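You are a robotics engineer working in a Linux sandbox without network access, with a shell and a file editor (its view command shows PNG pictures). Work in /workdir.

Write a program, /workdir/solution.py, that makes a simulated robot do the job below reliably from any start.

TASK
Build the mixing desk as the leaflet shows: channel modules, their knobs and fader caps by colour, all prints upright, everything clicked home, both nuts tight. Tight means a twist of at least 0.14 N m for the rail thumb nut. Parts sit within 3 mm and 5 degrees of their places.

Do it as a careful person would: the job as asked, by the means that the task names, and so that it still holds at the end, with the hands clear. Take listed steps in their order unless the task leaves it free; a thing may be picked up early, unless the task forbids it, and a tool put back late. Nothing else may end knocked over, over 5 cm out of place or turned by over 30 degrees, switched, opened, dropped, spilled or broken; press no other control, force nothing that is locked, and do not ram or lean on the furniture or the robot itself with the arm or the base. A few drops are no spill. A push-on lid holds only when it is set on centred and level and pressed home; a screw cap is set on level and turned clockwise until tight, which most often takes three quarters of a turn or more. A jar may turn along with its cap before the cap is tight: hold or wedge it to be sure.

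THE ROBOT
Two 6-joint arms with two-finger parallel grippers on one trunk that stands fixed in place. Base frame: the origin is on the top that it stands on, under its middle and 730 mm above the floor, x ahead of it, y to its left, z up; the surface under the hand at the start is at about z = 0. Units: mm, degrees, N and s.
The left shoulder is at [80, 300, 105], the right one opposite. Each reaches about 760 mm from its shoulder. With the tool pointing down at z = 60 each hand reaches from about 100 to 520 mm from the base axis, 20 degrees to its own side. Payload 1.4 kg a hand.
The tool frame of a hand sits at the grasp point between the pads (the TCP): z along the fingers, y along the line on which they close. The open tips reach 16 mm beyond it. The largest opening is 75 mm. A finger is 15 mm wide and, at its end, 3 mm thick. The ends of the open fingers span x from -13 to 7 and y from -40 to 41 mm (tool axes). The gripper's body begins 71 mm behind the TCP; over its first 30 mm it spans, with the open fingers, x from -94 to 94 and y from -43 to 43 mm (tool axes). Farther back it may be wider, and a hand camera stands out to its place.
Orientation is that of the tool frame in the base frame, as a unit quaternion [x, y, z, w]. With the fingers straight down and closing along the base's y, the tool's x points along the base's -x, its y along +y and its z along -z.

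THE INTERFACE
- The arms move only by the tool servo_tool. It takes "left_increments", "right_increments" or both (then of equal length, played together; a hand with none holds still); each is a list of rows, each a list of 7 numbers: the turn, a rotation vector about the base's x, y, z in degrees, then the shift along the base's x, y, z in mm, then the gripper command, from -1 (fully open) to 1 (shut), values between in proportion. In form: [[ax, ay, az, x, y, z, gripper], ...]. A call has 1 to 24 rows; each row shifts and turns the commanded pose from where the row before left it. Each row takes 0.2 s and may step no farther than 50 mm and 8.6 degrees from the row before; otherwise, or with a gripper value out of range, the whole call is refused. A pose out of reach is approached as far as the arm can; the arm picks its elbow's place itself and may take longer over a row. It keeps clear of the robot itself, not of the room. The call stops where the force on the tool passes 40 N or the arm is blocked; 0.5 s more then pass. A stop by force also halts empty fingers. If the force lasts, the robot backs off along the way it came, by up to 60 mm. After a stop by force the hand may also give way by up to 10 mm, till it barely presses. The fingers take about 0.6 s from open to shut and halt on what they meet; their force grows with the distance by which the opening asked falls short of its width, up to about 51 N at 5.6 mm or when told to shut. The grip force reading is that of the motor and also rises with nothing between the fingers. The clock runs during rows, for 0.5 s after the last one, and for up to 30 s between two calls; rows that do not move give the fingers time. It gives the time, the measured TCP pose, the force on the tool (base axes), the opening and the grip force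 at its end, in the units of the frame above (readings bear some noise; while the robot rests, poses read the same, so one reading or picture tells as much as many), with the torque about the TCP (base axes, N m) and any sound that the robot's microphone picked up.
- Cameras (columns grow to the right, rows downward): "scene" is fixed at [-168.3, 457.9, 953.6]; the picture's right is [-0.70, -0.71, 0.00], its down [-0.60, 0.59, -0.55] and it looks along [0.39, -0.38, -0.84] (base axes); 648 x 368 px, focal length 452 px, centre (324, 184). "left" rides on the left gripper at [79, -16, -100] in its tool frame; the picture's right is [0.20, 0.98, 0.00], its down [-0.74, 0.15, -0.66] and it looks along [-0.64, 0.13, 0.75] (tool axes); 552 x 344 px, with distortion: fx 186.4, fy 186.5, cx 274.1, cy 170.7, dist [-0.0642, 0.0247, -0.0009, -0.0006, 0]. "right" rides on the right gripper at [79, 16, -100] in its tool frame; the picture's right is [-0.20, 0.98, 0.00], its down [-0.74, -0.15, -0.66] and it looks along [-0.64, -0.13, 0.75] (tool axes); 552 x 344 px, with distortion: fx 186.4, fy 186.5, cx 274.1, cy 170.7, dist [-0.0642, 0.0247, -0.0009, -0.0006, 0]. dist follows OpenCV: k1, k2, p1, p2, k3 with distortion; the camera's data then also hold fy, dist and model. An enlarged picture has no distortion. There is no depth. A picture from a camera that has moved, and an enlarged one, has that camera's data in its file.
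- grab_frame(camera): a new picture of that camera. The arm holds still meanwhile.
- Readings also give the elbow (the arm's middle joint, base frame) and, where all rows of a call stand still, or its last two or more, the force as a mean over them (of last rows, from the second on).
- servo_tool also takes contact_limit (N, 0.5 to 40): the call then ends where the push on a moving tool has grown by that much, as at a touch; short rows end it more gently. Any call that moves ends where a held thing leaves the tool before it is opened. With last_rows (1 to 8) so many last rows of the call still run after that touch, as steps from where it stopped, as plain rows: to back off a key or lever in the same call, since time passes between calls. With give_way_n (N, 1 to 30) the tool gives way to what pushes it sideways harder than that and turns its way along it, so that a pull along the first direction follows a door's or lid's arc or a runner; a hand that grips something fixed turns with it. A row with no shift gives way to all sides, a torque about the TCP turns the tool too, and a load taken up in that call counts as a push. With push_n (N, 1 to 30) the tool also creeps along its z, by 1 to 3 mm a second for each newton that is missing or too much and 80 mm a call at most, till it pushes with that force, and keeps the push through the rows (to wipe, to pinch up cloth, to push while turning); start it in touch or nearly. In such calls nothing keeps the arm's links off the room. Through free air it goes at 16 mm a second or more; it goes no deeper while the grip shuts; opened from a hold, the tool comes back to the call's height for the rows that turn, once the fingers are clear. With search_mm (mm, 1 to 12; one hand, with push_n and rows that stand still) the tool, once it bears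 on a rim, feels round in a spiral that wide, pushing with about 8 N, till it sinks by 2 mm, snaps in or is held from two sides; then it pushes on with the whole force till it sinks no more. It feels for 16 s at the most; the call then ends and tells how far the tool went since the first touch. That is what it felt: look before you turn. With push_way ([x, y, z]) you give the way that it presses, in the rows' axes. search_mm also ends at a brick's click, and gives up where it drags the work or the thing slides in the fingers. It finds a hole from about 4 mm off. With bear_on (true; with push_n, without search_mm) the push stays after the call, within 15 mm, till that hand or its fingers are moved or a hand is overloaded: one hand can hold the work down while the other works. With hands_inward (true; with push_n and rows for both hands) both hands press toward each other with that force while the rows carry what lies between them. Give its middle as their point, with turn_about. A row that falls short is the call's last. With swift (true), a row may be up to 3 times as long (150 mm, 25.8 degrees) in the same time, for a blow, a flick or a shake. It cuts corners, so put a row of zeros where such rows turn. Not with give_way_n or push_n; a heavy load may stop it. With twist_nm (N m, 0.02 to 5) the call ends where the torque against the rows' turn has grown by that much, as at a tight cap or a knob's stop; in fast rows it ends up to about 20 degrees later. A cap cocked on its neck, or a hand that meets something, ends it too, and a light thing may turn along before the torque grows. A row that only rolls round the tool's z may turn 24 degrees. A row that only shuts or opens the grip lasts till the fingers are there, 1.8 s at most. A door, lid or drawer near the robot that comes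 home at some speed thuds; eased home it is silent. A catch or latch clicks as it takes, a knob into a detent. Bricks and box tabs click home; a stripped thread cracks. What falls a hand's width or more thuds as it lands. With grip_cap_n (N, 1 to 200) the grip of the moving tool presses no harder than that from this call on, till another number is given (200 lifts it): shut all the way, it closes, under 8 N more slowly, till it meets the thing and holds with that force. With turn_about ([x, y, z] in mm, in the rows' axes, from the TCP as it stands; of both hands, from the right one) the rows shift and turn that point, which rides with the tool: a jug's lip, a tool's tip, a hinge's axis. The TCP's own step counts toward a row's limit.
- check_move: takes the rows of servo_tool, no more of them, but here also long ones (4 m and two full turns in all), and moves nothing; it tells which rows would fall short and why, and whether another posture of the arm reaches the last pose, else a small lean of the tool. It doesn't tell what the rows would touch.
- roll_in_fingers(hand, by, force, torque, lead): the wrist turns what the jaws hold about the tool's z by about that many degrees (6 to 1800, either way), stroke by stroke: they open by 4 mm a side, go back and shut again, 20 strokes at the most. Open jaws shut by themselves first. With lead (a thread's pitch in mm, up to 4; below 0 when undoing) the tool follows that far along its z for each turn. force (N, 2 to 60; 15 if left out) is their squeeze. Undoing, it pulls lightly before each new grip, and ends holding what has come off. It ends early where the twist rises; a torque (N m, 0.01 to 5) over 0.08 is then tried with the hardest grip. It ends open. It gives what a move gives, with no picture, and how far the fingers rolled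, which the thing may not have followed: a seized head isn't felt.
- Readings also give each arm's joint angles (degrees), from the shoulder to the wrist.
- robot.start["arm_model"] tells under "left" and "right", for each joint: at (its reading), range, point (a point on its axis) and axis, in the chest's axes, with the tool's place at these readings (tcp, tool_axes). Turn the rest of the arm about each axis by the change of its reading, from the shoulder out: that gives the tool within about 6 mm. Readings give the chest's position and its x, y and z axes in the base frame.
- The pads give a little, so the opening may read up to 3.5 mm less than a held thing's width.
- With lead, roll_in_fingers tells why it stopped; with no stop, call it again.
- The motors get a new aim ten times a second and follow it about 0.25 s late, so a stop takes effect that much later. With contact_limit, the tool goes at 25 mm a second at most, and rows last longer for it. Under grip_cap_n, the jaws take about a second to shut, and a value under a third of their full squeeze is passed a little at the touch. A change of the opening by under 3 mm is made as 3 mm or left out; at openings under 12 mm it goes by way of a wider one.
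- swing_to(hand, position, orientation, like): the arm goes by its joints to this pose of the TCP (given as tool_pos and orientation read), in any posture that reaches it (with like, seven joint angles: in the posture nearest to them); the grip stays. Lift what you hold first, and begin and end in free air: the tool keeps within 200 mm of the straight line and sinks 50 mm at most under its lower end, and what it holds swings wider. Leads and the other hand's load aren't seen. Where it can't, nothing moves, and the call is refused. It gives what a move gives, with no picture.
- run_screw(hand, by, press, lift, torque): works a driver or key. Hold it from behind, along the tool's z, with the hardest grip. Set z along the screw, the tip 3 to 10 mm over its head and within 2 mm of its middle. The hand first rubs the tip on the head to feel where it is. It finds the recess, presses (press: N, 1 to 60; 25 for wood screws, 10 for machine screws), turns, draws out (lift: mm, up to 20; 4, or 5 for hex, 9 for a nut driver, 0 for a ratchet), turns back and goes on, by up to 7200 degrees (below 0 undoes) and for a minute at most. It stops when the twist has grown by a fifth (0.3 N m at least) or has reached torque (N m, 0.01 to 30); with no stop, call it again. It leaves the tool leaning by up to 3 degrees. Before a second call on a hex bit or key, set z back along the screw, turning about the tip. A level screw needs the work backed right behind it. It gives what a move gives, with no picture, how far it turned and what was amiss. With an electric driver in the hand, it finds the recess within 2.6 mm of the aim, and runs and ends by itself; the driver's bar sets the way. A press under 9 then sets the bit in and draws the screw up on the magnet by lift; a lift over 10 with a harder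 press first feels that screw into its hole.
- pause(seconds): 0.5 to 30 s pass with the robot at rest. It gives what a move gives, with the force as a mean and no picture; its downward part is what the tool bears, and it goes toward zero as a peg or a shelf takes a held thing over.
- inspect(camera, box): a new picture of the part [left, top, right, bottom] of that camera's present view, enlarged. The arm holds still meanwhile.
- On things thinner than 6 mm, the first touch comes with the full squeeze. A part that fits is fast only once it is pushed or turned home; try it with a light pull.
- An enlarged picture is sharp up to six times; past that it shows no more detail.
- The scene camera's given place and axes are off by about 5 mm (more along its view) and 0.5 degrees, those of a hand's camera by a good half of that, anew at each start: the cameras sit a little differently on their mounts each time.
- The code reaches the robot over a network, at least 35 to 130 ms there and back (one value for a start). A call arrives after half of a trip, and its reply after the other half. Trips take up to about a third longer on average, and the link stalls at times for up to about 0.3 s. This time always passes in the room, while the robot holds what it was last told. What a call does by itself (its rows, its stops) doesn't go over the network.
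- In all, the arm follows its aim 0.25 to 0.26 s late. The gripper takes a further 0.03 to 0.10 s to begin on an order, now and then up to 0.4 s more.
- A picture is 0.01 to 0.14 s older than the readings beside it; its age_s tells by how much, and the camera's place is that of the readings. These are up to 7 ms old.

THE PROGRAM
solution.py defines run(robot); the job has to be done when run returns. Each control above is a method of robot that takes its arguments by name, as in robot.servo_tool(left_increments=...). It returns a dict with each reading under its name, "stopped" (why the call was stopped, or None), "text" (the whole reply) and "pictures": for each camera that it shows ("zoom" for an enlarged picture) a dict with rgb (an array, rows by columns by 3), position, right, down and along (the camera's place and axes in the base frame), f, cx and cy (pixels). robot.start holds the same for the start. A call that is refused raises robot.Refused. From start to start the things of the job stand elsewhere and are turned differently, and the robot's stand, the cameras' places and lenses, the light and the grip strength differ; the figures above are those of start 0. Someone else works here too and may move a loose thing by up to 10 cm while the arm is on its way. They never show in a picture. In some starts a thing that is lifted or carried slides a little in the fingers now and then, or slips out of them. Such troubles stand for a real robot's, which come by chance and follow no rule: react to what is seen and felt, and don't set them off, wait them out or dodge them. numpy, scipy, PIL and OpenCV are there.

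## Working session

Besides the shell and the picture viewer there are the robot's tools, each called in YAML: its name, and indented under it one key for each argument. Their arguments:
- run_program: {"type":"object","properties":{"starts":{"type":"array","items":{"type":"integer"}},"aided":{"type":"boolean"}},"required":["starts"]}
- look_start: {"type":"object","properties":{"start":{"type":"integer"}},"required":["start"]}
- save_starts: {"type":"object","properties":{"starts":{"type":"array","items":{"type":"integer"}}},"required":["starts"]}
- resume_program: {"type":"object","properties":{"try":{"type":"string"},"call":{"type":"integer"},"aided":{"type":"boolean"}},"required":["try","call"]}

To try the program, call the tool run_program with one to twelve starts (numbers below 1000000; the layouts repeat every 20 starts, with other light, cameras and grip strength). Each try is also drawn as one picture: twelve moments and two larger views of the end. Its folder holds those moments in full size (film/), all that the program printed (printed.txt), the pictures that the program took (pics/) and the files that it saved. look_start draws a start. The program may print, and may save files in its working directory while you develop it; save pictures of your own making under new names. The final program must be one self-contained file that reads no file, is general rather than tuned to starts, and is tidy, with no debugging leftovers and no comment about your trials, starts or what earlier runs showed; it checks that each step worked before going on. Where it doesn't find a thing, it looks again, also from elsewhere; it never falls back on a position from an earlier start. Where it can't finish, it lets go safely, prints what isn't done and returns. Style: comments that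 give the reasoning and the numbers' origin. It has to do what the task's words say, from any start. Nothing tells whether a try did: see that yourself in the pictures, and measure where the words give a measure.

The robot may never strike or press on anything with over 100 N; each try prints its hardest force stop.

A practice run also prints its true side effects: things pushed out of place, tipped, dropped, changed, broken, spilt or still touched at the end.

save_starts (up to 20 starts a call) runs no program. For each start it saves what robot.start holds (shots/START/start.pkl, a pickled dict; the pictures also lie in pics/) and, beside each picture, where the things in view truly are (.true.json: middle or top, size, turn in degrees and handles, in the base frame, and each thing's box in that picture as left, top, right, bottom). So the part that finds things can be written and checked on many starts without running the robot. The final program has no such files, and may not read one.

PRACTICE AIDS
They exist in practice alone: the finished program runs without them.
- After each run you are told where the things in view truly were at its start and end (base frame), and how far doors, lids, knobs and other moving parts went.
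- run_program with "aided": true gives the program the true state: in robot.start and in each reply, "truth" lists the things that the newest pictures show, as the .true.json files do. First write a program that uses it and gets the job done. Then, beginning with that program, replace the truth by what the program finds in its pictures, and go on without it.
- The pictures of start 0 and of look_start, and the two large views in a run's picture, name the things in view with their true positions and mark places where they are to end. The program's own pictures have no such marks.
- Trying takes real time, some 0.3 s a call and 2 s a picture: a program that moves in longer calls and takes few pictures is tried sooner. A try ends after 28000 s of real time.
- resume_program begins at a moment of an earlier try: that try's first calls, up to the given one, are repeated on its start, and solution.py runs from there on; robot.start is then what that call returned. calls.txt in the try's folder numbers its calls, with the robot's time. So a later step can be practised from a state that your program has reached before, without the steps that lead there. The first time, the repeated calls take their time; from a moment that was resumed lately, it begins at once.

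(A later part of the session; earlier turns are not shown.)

View /workdir/view/a.png

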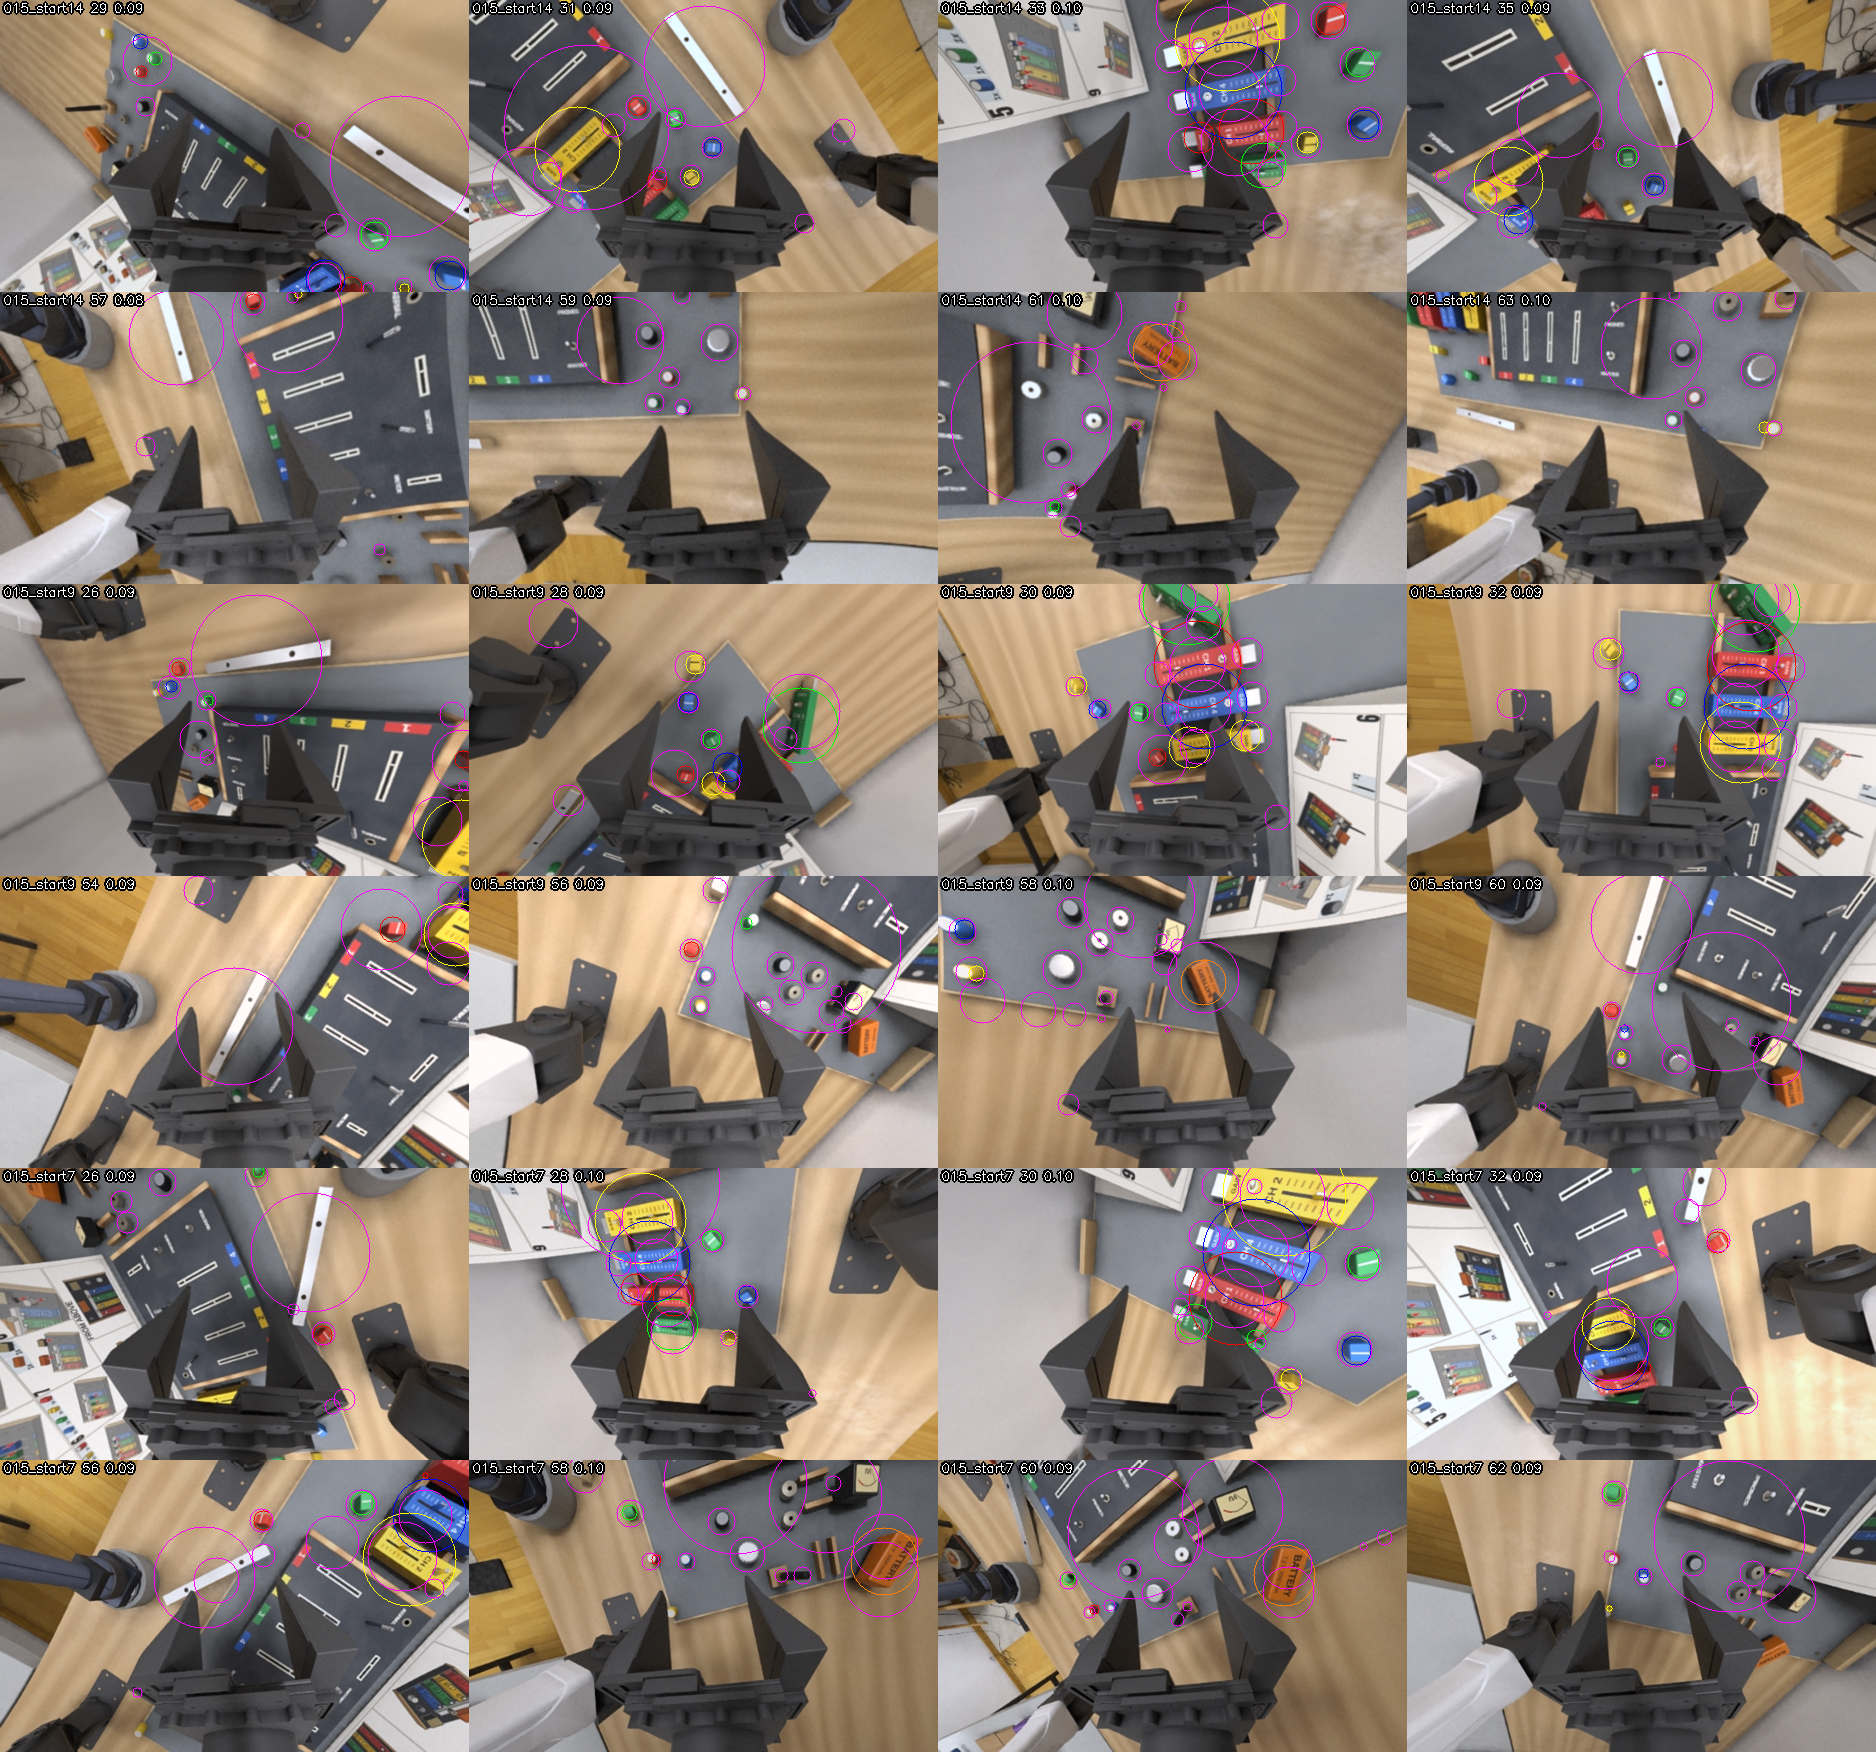

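```bash
cd /workdir; ls; wc -l src/*.py
```

```text
dev
old
pics
runs
shots
solution.py
src
start0
tools
view
  216 src/10_geometry.py
  121 src/20_shapes.py
  217 src/30_vision.py
   62 src/35_room.py
  292 src/40_arm.py
  187 src/50_bench.py
   61 src/55_blobs.py
 1156 total
```

```bash
cd /workdir; cat src/10_geometry.py src/20_shapes.py
```

```text
import functools
import itertools
from collections import namedtuple

import cv2
import numpy as np
from numpy.linalg import inv
from scipy.ndimage import gaussian_filter1d, maximum_filter1d
from scipy.spatial.transform import Rotation


class Setback(Exception):
    """A step did not work; the part has to be looked at and tried anew."""


# --------------------------------------------------------------------------
# Poses: 4 x 4 matrices or arrays of them, in mm and degrees
# --------------------------------------------------------------------------

X, Y, Z = np.eye(3)
HERE = np.eye(4)


def at(*place):
    T = np.eye(4)
    T[:3, 3] = np.hstack(place)
    return T


def turn(axis, angle):
    """A turn about a unit axis; an array of angles gives an array of poses."""
    angle = np.radians(np.asarray(angle, float))[..., None, None]
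    x, y, z = axis
    K = np.array([[0, -z, y, 0], [z, 0, -x, 0], [-y, x, 0, 0], [0, 0, 0, 0]])
    return HERE + np.sin(angle) * K + (1 - np.cos(angle)) * (K @ K)


def place(T):
    return T[..., :3, 3]


def rotvec(T):
    return Rotation.from_matrix(T[..., :3, :3]).as_rotvec(degrees=True)


def apply(T, points):
    turned = np.asarray(points, float) @ T[..., :3, :3].swapaxes(-1, -2)
    return turned + (place(T)[..., None, :] if np.ndim(points) > 1 else place(T))


def nudge(step, pivot=np.zeros(3)):
    """The move that turns by the vector step[:3] about the pivot and shifts by step[3:]."""
    return at(pivot + step[3:]) @ turn(unit(step[:3]), norm(step[:3])) @ at(-pivot)


def step_of(move, pivot):
    """The step for which nudge(step, pivot) is that move."""
    return np.r_[rotvec(move), apply(move, pivot) - pivot]


def norm(v):
    return np.linalg.norm(v, axis=-1)


def unit(v):
    return v / (norm(v)[..., None] + 1e-12)


def dot(a, b):
    return (a * b).sum(-1)


def angle_between(a, b):
    return np.degrees(np.arccos(np.clip(dot(unit(a), unit(b)), -1, 1)))


def swing(a, b):
    """The smallest turn that takes direction a to direction b, as a vector."""
    return unit(np.cross(a, b)) * angle_between(a, b)


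# --------------------------------------------------------------------------
# Shapes: a few convex solids and the marks printed on them
# --------------------------------------------------------------------------

NO_HUE = np.zeros(3)


class Solid:
    """A convex body between two anticlockwise rings of points.

    hue: the paint's colour direction, if it has one. soft: the radius by which
    its edges are rounded beyond the rings. seen: how far its edges can be
    trusted to show in a picture (0: it only hides things and is in the way).
    """

    def __init__(self, lower, upper, hue=NO_HUE, soft=0.0, seen=1.0):
        self.lower, self.upper = np.array(lower, float), np.array(upper, float)
        self.hue, self.soft, self.seen = hue, soft, seen
        self.corners = np.vstack([self.lower, self.upper])
        sides = unit(np.cross(np.roll(self.lower, -1, 0) - self.lower, self.upper - self.lower))
        axis = unit(np.cross(self.lower[1] - self.lower[0], self.lower[2] - self.lower[1]))
        self.normals = np.vstack([sides, -axis, axis])
        anchors = np.vstack([self.lower, self.lower[0], self.upper[0]])
        self.offsets = dot(self.normals, anchors) + soft
        self.centre = self.corners.mean(0)
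        self.radius = norm(self.corners - self.centre).max() + soft
        self.hull = self.skin(max(self.radius / 8, 3))

    def edges(self):
        """Each edge's ends, the normals beside it and whether it is a sharp one."""
        n, N = len(self.lower), self.normals
        for i in range(n):
            j = (i + 1) % n
            yield self.lower[i], self.lower[j], N[i], N[n], True
            yield self.upper[i], self.upper[j], N[i], N[n + 1], True
            yield self.lower[i], self.upper[i], N[i - 1], N[i], n <= 8

    def skin(self, pitch):
        """Points all over its surface, about a pitch apart."""
        def between(a, b):
            return np.linspace(a, b, 1 + int(np.ceil(norm(b - a).max() / pitch)))

        outward = [unit(self.normals[:-2] + np.roll(self.normals[:-2], 1, 0)) + n
                   for n in self.normals[-2:]]
        lower, upper = (ring + self.soft * out
                        for ring, out in zip((self.lower, self.upper), outward))
        rings = np.vstack([between(lower, upper), between(lower, lower.mean(0)),
                           between(upper, upper.mean(0))])
        points = np.vstack([*rings, between(rings, np.roll(rings, -1, 1)).reshape(-1, 3)])
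        return points[np.unique(np.floor(points / pitch), axis=0, return_index=True)[1]]

    def gaps(self, points):
        """Distances of points from the solid, never too large; negative inside."""
        return (points @ self.normals.T - self.offsets).max(-1)

    def hides(self, points, eye, margin):
        """Which points the solid, grown by the margin, hides from the eye."""
        start = points @ self.normals.T - self.offsets - margin
        slope = (eye - points) @ self.normals.T
        with np.errstate(divide="ignore", invalid="ignore"):
            t = -start / slope
        enter = np.where(slope < 0, t, 0).max(1)
        leave = np.where(slope >= 0, t, 1).min(1)
        return enter < leave


def rectangle(x, y, z):
    return [(x[0], y[0], z), (x[1], y[0], z), (x[1], y[1], z), (x[0], y[1], z)]


def circle(radius, z, middle=(0, 0), sides=24):
    a = (np.arange(sides) + 0.5) * 2 * np.pi / sides
    return np.c_[middle[0] + radius * np.cos(a), middle[1] + radius * np.sin(a), np.full(sides, z)]


def span(middle, length):
    return middle - length / 2, middle + length / 2


def box(x, y, z, soft=0.0, **looks):
    x, y, z = ((low + soft, high - soft) for low, high in (x, y, z))
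    return Solid(rectangle(x, y, z[0]), rectangle(x, y, z[1]), soft=soft, **looks)


def drum(radii, z, middle=(0, 0), sides=24, **looks):
    return Solid(*(circle(r, height, middle, sides) for r, height in zip(radii, z)), **looks)


# A flat mark: its anticlockwise outline, the hue inside it less the hue
# outside, and whether it is lighter (1) or darker (-1) than its ground.
Mark = namedtuple("Mark", "outline hue light", defaults=(NO_HUE, 0))


class Shape:
    """Solids and marks, with points spread along all their edges."""

    def __init__(self, solids, marks=(), pitch=2.0):
        self.solids, self.marks = solids, marks
        rows = []

        def spread_along(a, b, *features):
            count = max(1, round(norm(b - a) / pitch))
            for t in (np.arange(count) + 0.5) / count:
                rows.append((a + t * (b - a), unit(b - a), norm(b - a) / count, *features))

        for index, s in enumerate(solids):
            for a, b, n1, n2, sharp in s.edges():
                spread_along(a, b, n1, n2, unit(n1 + n2), sharp and s.soft < 1, s.hue, 0,
                             s.soft, s.seen, index)
        for mark in marks:
            ring = np.array(mark.outline, float)
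            face = unit(np.cross(ring[1] - ring[0], ring[2] - ring[1]))
            for a, b in zip(ring, np.roll(ring, -1, 0)):
                spread_along(a, b, face, face, unit(np.cross(b - a, face)), True, mark.hue,
                             mark.light, 0, 1, -1)
        (self.points, self.along, self.length, self.n1, self.n2, self.out, self.sharp, self.hue,
         self.light, self.soft, self.seen, self.owner) = (np.array(c) for c in zip(*rows))
        self.corners = np.vstack([s.corners for s in solids])
        self.centre = solids[0].centre
        self.radius = max(norm(s.corners - self.centre).max() + s.soft for s in solids)

    def hides(self, points, eye, margin, owner=None):
        """Which points it hides from the eye; a solid does not hide its own edges."""
        hidden = np.zeros(len(points), bool)
        way = unit(points - eye)
        for index, s in enumerate(self.solids):
            to_solid = s.centre - eye
            near = dot(to_solid, to_solid) - (way @ to_solid) ** 2 < (s.radius + abs(margin)) ** 2
            near &= ~hidden if owner is None else ~hidden & (owner != index)
            if near.any():
                hidden[near] = s.hides(points[near], eye, margin)
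        return hidden

    def gaps(self, points):
        return np.min([s.gaps(points) for s in self.solids], 0)


# --------------------------------------------------------------------------
# The kit. Sizes were measured in enlarged pictures. All places are given from
# the middle of the desk's top: x to the rear, y to the left, z up. A part's
# frame lies in the middle of the face that it sits on and has these axes once
# the part is fitted with its print upright.
# --------------------------------------------------------------------------

def hue_of(*rgb):
    return unit(np.array(rgb) - np.mean(rgb))


PAINTS = {"red": hue_of(200, 45, 45), "yellow": hue_of(235, 200, 40),
          "green": hue_of(50, 160, 80), "blue": hue_of(45, 95, 200)}
WOOD, ORANGE, CREAM = hue_of(215, 170, 115), hue_of(230, 120, 30), hue_of(245, 225, 150)

BOARD, TABLE = -38.0, -48.0
SLOTS = {colour: (-36.0, 113.0 - 52 * i) for i, colour in enumerate(PAINTS)}
STUDS, STUD_HEIGHT = ((36.8, 87.1), (36.8, -16.9)), 40.3
BATTERY_SLOT, METER_SLOT, AERIAL_SOCKET = (84.6, 31.0), (70.7, -103.9), (85.0, 118.6)
MASTER_SHAFT, PHONES_SHAFT = (-61.5, -106.9), (3.4, -106.9)
MODULE_HEIGHT, TAB_HEIGHT, GAIN_X, FADER_X = 19.7, 7.6, 34.2, -27.7
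CARD_DEPTH, SHAFT_HEIGHT, TANG_HEIGHT, RAIL_HEIGHT = 11.0, 12.0, 10.2, 20.0


def patch(middle, size, z, hue=NO_HUE, light=0):
    return Mark(rectangle(span(middle[0], size[0]), span(middle[1], size[1]), z), hue, light)


def bore(radius, z, middle=(0, 0)):
    """The mouth of a hole: on the underside at z = 0, else on top."""
    return Mark(circle(radius, z, middle)[::1 if z else -1], light=-1)


def card(x, y):
    """The circuit card under a part, which plugs into a slot of the desk."""
    return box(span(0, x), span(0, y), (-CARD_DEPTH, 0), seen=0.3)


def shaft(middle, z):
    """A potentiometer's shaft with the flat hexagonal nut at its foot."""
    return [drum((5.8, 5.8), (z, z + 1), middle, 6, seen=0),
            drum((3, 3), (z + 1, z + SHAFT_HEIGHT), middle, 12)]


def desk_shape():
    solids = [box((-110.6, 108.5), (-142, 142), (BOARD, 0), seen=0.3)]
    for y in ((142.7, 152), (-150.9, -140.2)):
        solids.append(box((-112.5, 108.5), y, (BOARD, 1.3), 1.5, hue=WOOD, seen=0.3))
    solids += [drum((2.8, 2.8), (0, STUD_HEIGHT), middle, 12) for middle in STUDS]
    solids += shaft(MASTER_SHAFT, 0) + shaft(PHONES_SHAFT, 0)
    marks = [patch((-103.4, SLOTS[c][1]), (12.4, 35.4), 0, PAINTS[c]) for c in PAINTS]
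    frames = [(middle, (77.7, 10.2)) for middle in SLOTS.values()]
    for middle, size in frames + [(BATTERY_SLOT, (10.2, 48)), (METER_SLOT, (36.2, 10.2))]:
        marks += [patch(middle, size, 0, light=1),
                  patch(middle, np.subtract(size, 6.4), 0, light=-1)]
    marks += [Mark(circle(6.9, 0.5, AERIAL_SOCKET), light=1), bore(3.4, 0.5, AERIAL_SOCKET)]
    return Shape(solids, marks, 3)


def board_shape():
    """The board that the desk is fixed to, with the aerial's block and the racks' bars."""
    solids = [box((-166.7, 344), (-348.6, 399), (TABLE, BOARD)),
              box((10.5, 38.5), (-333.4, -305.4), (BOARD, BOARD + 18))]
    bars = [(-9, 10, (176, 402)), (90.7, 10, (176, 402)),
            (91.3, 7, (-340, -281)), (114.8, 7, (-340, -281))]
    solids += [box(span(x, width), y, (BOARD, BOARD + 13)) for x, width, y in bars]
    solids += [box((82, 128), span(y, 7), (BOARD, BOARD + 13)) for y in (-225, -189)]
    return Shape(solids, pitch=6)


def print_on(colour):
    """Hue and lightness of the print: black on yellow, white on the rest."""
    return (NO_HUE, -1) if colour == "yellow" else (-PAINTS[colour], 1)


def module_shape(colour):
    top = MODULE_HEIGHT
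    solids = [box((-60, 60), (-17.3, 17.3), (0, top), 0.99, hue=PAINTS[colour]),
              box((60, 82), (-12, 12), (0, TAB_HEIGHT)), card(70, 1.6),
              box(span(FADER_X, 7.8), (-1.05, 1.05), (top, top + TANG_HEIGHT))]
    marks = [patch((-23.8, 0), (55.5, 2.9), top, light=-1)]
    marks += [patch((-50.6 + 6.63 * k, y), (0.8, 5.6), top, *print_on(colour))
              for k in range(9) for y in (-8.9, 8.9)]
    return Shape(solids + shaft((GAIN_X, 0), top), marks, 3)


def rail_shape():
    holes = [bore(3.5, z, (0, y)) for z in (0, RAIL_HEIGHT) for y in (-52, 52)]
    return Shape([box((-9, 9), (-98, 98), (0, RAIL_HEIGHT))], holes, 3)


def nut_shape():
    solids = [drum((11, 11), (0, 10.7)), drum((11, 3.2), (10.7, 14), seen=0)]
    return Shape(solids, [bore(3.1, 14), bore(3.1, 0)])


def knob_shape(radii, height, disc, hue=NO_HUE, light=0):
    """A fluted cone with a metal disc on top and the bore beneath."""
    marks = [Mark(circle(disc, height), -hue, light), bore(3.1, 0)]
    return Shape([drum(radii, (0, height - 0.7), hue=hue)], marks)


def cap_shape(colour):
    body = box((-11.8, 11.8), (-7.8, 7.8), (0, 16), 1.5, hue=PAINTS[colour])
    return Shape([body], [patch((0, 0), (2.3, 14.1), 16, *print_on(colour))], 1.5)


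def battery_shape():
    return Shape([box((-17, 17), (-35, 35), (0, 26), 0.99, hue=ORANGE), card(1.6, 41)])


def meter_shape():
    face = patch((0, 0), (30, 44), 22, CREAM, 1)
    return Shape([box((-19, 19), (-26, 26), (0, 22), 0.99), card(29, 1.6)], [face])


def aerial_shape():
    return Shape([drum((5, 4.5), (15, 78)), drum((6.5, 6.5), (0, 15)),
                  drum((3, 3), (-13, 0), sides=12)])
```

```bash
cd /workdir; cat src/30_vision.py src/35_room.py
```

```text
# --------------------------------------------------------------------------
# Fitting shapes to pictures by their edges
# --------------------------------------------------------------------------

# Edge strength is the step in brightness per pixel over the brightness itself.
# Grain gives about 0.01, a clean edge 0.05 to 0.4.
CLEAR_EDGE = 0.05
# Blur and lighting make a part look larger or smaller by this much (mm) all round.
SIZE_DOUBT = 0.1

Edges = namedtuple("Edges", "pixel across gain points hue light loose weight length")
Fit = namedtuple("Fit", "T score length information covariance")
CHANCE = np.random.default_rng(0).standard_normal((500, 6))


class View:
    """A picture, the camera's pose and the (shape, pose) pairs that may hide things in it."""

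    def __init__(self, picture, T, blockers=()):
        self.T, self.blockers = T, list(blockers)
        self.focal = np.array([picture["f"], picture.get("fy", picture["f"])])
        # The given centre counts from the picture's corner, arrays from a pixel's middle.
        self.centre = np.array([picture["cx"], picture["cy"]]) - 0.5
        self.dist = picture.get("dist", np.zeros(5))
        self.rgb = cv2.GaussianBlur(picture["rgb"].astype(np.float32), (0, 0), 0.6)
        self.size = np.array(self.rgb.shape[1::-1])

    @property
    def eye(self):
        return place(self.T)

    def project(self, points):
        """Pixels of points; those behind the camera land far outside the picture."""
        local = (points - self.eye) @ self.T[:3, :3]
        depth = np.maximum(local[..., 2], 1e-3)
        x, y = (np.clip(local[..., k] / depth, -3, 3) for k in (0, 1))
        k1, k2, p1, p2, k3 = self.dist
        r = x * x + y * y
        bulge = 1 + r * (k1 + r * (k2 + r * k3))
        bent = [x * bulge + 2 * p1 * x * y + p2 * (r + 2 * x * x),
                y * bulge + 2 * p2 * x * y + p1 * (r + 2 * y * y)]
        return np.stack(bent, -1) * self.focal + self.centre

    def rays(self, pixels):
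        K = np.array([[self.focal[0], 0, self.centre[0]], [0, self.focal[1], self.centre[1]],
                      [0, 0, 1]])
        flat = cv2.undistortPoints(np.reshape(pixels, (-1, 1, 2)).astype(float), K, self.dist)
        return unit(np.c_[flat[:, 0], np.ones(len(flat))] @ self.T[:3, :3].T)

    def inside(self, pixels, border=3):
        return ((pixels > border) & (pixels < self.size - 1 - border)).all(-1)

    def colours(self, pixels):
        """The colours at a two-dimensional array of pixels."""
        return cv2.remap(self.rgb, pixels.astype(np.float32), None, cv2.INTER_CUBIC,
                         borderMode=cv2.BORDER_REPLICATE)

    def paint(self, points):
        """The colours at those of the points that are in view."""
        pixels = self.project(points)
        column, row = np.rint(pixels[self.inside(pixels) & ~self.hidden(points)]).astype(int).T
        return self.rgb[row, column]

    def hidden(self, points):
        hidden = np.zeros(len(points), bool)
        for shape, T in self.blockers:
            back = inv(T)
            hidden |= shape.hides(apply(back, points), apply(back, self.eye), -0.15)
        return hidden

    def covered(self, solids):
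        """A mask of the pixels that (solid, pose) pairs take up."""
        mask = np.zeros(self.size[::-1], np.uint8)
        for solid, T in solids:
            points = apply(T, solid.hull)
            points = points[angle_between(points - self.eye, self.T[:3, 2]) < 80]
            if len(points):
                cv2.fillConvexPoly(mask, cv2.convexHull(self.project(points).astype(np.int32)), 1)
        return mask

    def edges(self, shape, T):
        """The points of a shape's outline, creases and marks that this picture shows."""
        eye = apply(inv(T), self.eye)
        way = unit(eye - shape.points)
        front1, front2 = dot(way, shape.n1), dot(way, shape.n2)
        rim = (front1 > 0) != (front2 > 0)
        flat = (np.minimum(front1, front2) > 0.12) & shape.sharp
        i = np.flatnonzero((rim | flat) & (shape.seen > 0))
        side = unit(np.cross(shape.along[i], way[i]))
        side *= np.sign(dot(side, shape.out[i]) + 1e-9)[:, None]
        local = shape.points[i] + shape.soft[i, None] * np.where(rim[i, None], side, shape.out[i])
        keep = self.inside(self.project(apply(T, local)))
        keep[keep] = ~shape.hides(local[keep], eye, -0.15, shape.owner[i[keep]])
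        keep[keep] = ~self.hidden(apply(T, local[keep]))
        i, points, side = i[keep], apply(T, local[keep]), side[keep] @ T[:3, :3].T
        pixel = self.project(points)
        rates = np.stack([self.project(points + 0.1 * e) - pixel for e in np.eye(3)], -1) * 10
        tangent = unit(dot(rates, (shape.along[i] @ T[:3, :3].T)[:, None]))
        across = tangent[:, ::-1] * [1, -1]
        gain = (rates * across[..., None]).sum(1)
        sign = np.sign(dot(gain, side))[:, None]
        crease, mark = ~rim[i] & (shape.owner[i] >= 0), shape.owner[i] < 0
        hue = shape.hue[i] * ~crease[:, None]
        # Any step counts where nothing is known about the two sides, and a little otherwise.
        known = (norm(hue) > 0) | (shape.light[i] != 0)
        loose = np.where(known, np.where(mark, 0, 0.25), 1)
        weight = shape.seen[i] * np.where(crease, 0.3, 1)
        return Edges(pixel, across * sign, gain * sign, points, hue, shape.light[i], loose, weight,
                     shape.length[i])

    def responses(self, edges, offsets):
        """How much the picture looks like each edge at the offsets (px) across it."""
        step = offsets[1] - offsets[0]
        pixels = edges.pixel[:, None] + edges.across[:, None] * offsets[:, None]
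        beside = edges.across[:, None, ::-1] * [1, -1]
        profile = sum(self.colours(pixels + k * beside) for k in (-1.2, 0, 1.2)) / 3
        change = gaussian_filter1d(profile, 0.7 / step, axis=1, order=1, mode="nearest") / step
        level = gaussian_filter1d(profile.mean(-1), 3 / step, axis=1, mode="nearest") + 20
        light = change.mean(-1)
        # Shade scales a colour; what is left of the change is one of hue.
        tint = change - profile * (light / (profile.mean(-1) + 1))[..., None]
        wanted = -1.5 * dot(tint, edges.hue[:, None]) - light * edges.light[:, None]
        anything = np.sqrt(light ** 2 + 2 * dot(tint, tint))
        return (np.maximum(wanted, 0) + edges.loose[:, None] * anything) / level


def clarity(response):
    return response ** 2 / (response ** 2 + (CLEAR_EDGE / 2) ** 2)


def nearest_edges(view, edges, reach):
    """Offset (px) and clarity of the best edge within reach of each expected one."""
    offsets = np.arange(-reach - 2, reach + 2.01, 0.5)
    R = view.responses(edges, offsets)
    before, here, after = R[:, :-2], R[:, 1:-1], R[:, 2:]
    peak = (here >= before) & (here > after) & (abs(offsets[1:-1]) <= reach)
    merit = peak * np.sqrt(here) * np.exp(-0.5 * (offsets[1:-1] / reach) ** 2)
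    rows, k = np.arange(len(R)), merit.argmax(1)
    a, b, c = before[rows, k], here[rows, k], after[rows, k]
    fine = np.clip(0.25 * (c - a) / (2 * b - a - c + 1e-9), -0.5, 0.5)
    return offsets[k + 1] + fine, clarity(b) * peak[rows, k]


def slopes(edges, pivot):
    """Pixels by which each edge moves across itself for a unit of each part of a step."""
    return np.c_[np.radians(np.cross(edges.points - pivot, edges.gain)), edges.gain]


def leeway(turn, shift):
    """Standard deviations of a step, as a matrix that scales six unit variables."""
    return np.diag(np.r_[np.broadcast_to(turn, 3), np.broadcast_to(shift, 3)].astype(float))


def search(view, edges, pivot, spread):
    """The step within the spread that lays most edges on the picture's.

    Edges are taken to move only across themselves, so one strip of pixels for
    each serves all guesses. The guesses close in on the best in five rounds.
    """
    edges = Edges(*(column[::1 + len(edges.pixel) // 300] for column in edges))
    J = slopes(edges, pivot) @ spread
    sway = np.median(norm(J))
    reach = int(np.clip(3 * sway + 3, 5, 60))
    R = clarity(view.responses(edges, np.arange(-reach, reach + 1.0)))
    best, rows = np.zeros(6), np.arange(len(R))
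    for width in (1.2, 0.7, 0.4, 0.2, 0.1):
        slack = max(0.35 * width * sway, 0.6)
        blurred = gaussian_filter1d(maximum_filter1d(R, 1 + 2 * int(slack / 2), axis=1), slack, 1)
        guesses = np.vstack([best, best + width * CHANCE])
        k = np.clip(np.rint(guesses @ J.T).astype(int) + reach, 0, 2 * reach)
        merit = blurred[rows, k] @ edges.weight * np.exp(-0.008 * dot(guesses, guesses))
        best = guesses[merit.argmax()]
    return best


def fit(items, view, spread, pivot=None, rough=True):
    """Move the (shape, pose) pairs as one until their edges lie on the picture's.

    The spread (see leeway) says how far from the given pose the truth may be.
    Returns the first pair's new pose, the share of edges met, their length and,
    for a step about the pivot, the picture's information and the covariance left.
    """
    shape, T = items[0]
    pivot = apply(T, shape.centre) if pivot is None else pivot
    z, result = np.zeros(6), None
    for reach in (None, None, 3, 2, 1.5) if rough else (3, 2, 1.5):
        step = spread @ z
        each = [view.edges(s, nudge(step, pivot) @ P) for s, P in items]
        edges = Edges(*(np.concatenate(column) for column in zip(*each)))
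        if len(edges.pixel) < 12:
            return Fit(T, 0.0, 0.0, np.zeros((6, 6)), spread @ spread.T)
        if reach is None:
            narrow = 0.4 if z.any() else 1.0
            z = z + narrow * search(view, edges, pivot + step[3:], narrow * spread)
            continue
        # The models are true to about 0.15 mm, which is more than a pixel when zoomed in.
        scale = np.maximum(1, 0.2 * norm(edges.gain))
        offset, clear = nearest_edges(view, edges, reach * round(np.median(scale)))
        # A seventh unknown lets the whole be a little larger or smaller than its model.
        G = slopes(edges, pivot + step[3:])
        swell = SIZE_DOUBT * dot(edges.gain, edges.points - pivot - step[3:]) / shape.radius
        J, left = np.c_[G @ spread, swell], offset
        # Neighbouring points share their errors: a picture counts as some 60 at most.
        trust = edges.weight * clear * 60 / (60 + len(G)) / (0.5 * scale) ** 2
        for width in (reach, reach / 2, reach / 3):
            w = trust / (1 + (left / (width * scale)) ** 2)
            doubt = inv((J.T * w) @ J + np.eye(7))
            change = doubt @ (J.T @ (w * offset) - np.r_[z, 0])
            left = offset - J @ change
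        z = z + change[:6]
        length = edges.weight * edges.length
        met = length @ (clear * np.exp(-0.5 * (left / scale) ** 2))
        result = Fit(nudge(spread @ z, pivot) @ T, met / length.sum(), length.sum(),
                     (G.T * w) @ G, spread @ doubt[:6, :6] @ spread.T)
    return result


# --------------------------------------------------------------------------
# What is in the way
# --------------------------------------------------------------------------

def disc(radius):
    return cv2.getStructuringElement(cv2.MORPH_ELLIPSE, (2 * radius + 1, 2 * radius + 1))


class Room:
    """The height of everything on the table, as a map of 2 mm cells."""

    CELL, CORNER, CELLS = 2.0, np.array([-520.0, -900.0]), np.array([450, 900])
    # The map is also kept with everything grown sideways by so many cells.
    GROWTH = np.array([0, 1, 2, 4, 7, 12, 20, 28, 36])

    def __init__(self, items, under=None):
        self.height = under.height.copy() if under else np.full(self.CELLS, TABLE, np.float32)
        for shape, T in items:
            for solid in shape.solids:
                self.add(solid, T)

    def cells(self, points):
        index = np.rint((points[..., :2] - self.CORNER) / self.CELL).astype(int)
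        return tuple(np.moveaxis(np.clip(index, 0, self.CELLS - 1), -1, 0))

    def add(self, solid, T):
        corners = apply(T, solid.corners)
        rows, columns = (np.arange(index[0], index[1] + 1) for index in
                         self.cells(np.array([corners.min(0) - 4, corners.max(0) + 4])))
        normals = solid.normals @ T[:3, :3].T
        # Half a cell is added sideways, so that thin things fall on one.
        offsets = solid.offsets + normals @ place(T) + norm(normals[:, :2]) * self.CELL / 2
        x, y = self.CORNER[0] + self.CELL * rows, self.CORNER[1] + self.CELL * columns
        rise = np.where(abs(normals[:, 2]) < 1e-6, 1e-6, normals[:, 2])
        z = (offsets - x[:, None, None] * normals[:, 0] - y[:, None] * normals[:, 1]) / rise
        top, bottom = z[..., rise > 0].min(-1), z[..., rise < 0].max(-1)
        window = np.ix_(rows, columns)
        self.height[window] = np.maximum(self.height[window], np.where(top > bottom, top, TABLE))

    def height_at(self, points):
        return self.height[self.cells(points)]

    def grown(self):
        maps = [self.height]
        for by in np.diff(self.GROWTH):
            maps.append(cv2.dilate(maps[-1], disc(by)))
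        return np.stack(maps, -1)

    def gaps(self, points, radii):
        """The clearance of balls. Heights are known better than places and count double."""
        above = (points[..., 2] - radii).astype(np.float32)[..., None]
        beside = ((self.GROWTH + 0.5) * self.CELL - radii[:, None]).astype(np.float32)
        return np.minimum(2 * (above - self.grown[self.cells(points)]), beside).max(-1)

    def shows(self, points, eyes):
        """Whether nothing stands between points and eyes, but for the first 20 mm."""
        way = eyes - points
        ray = np.linspace(points + 20 * unit(way), points + 0.8 * way, 40)
        return (ray[..., 2] > self.height_at(ray)).all(0)
```

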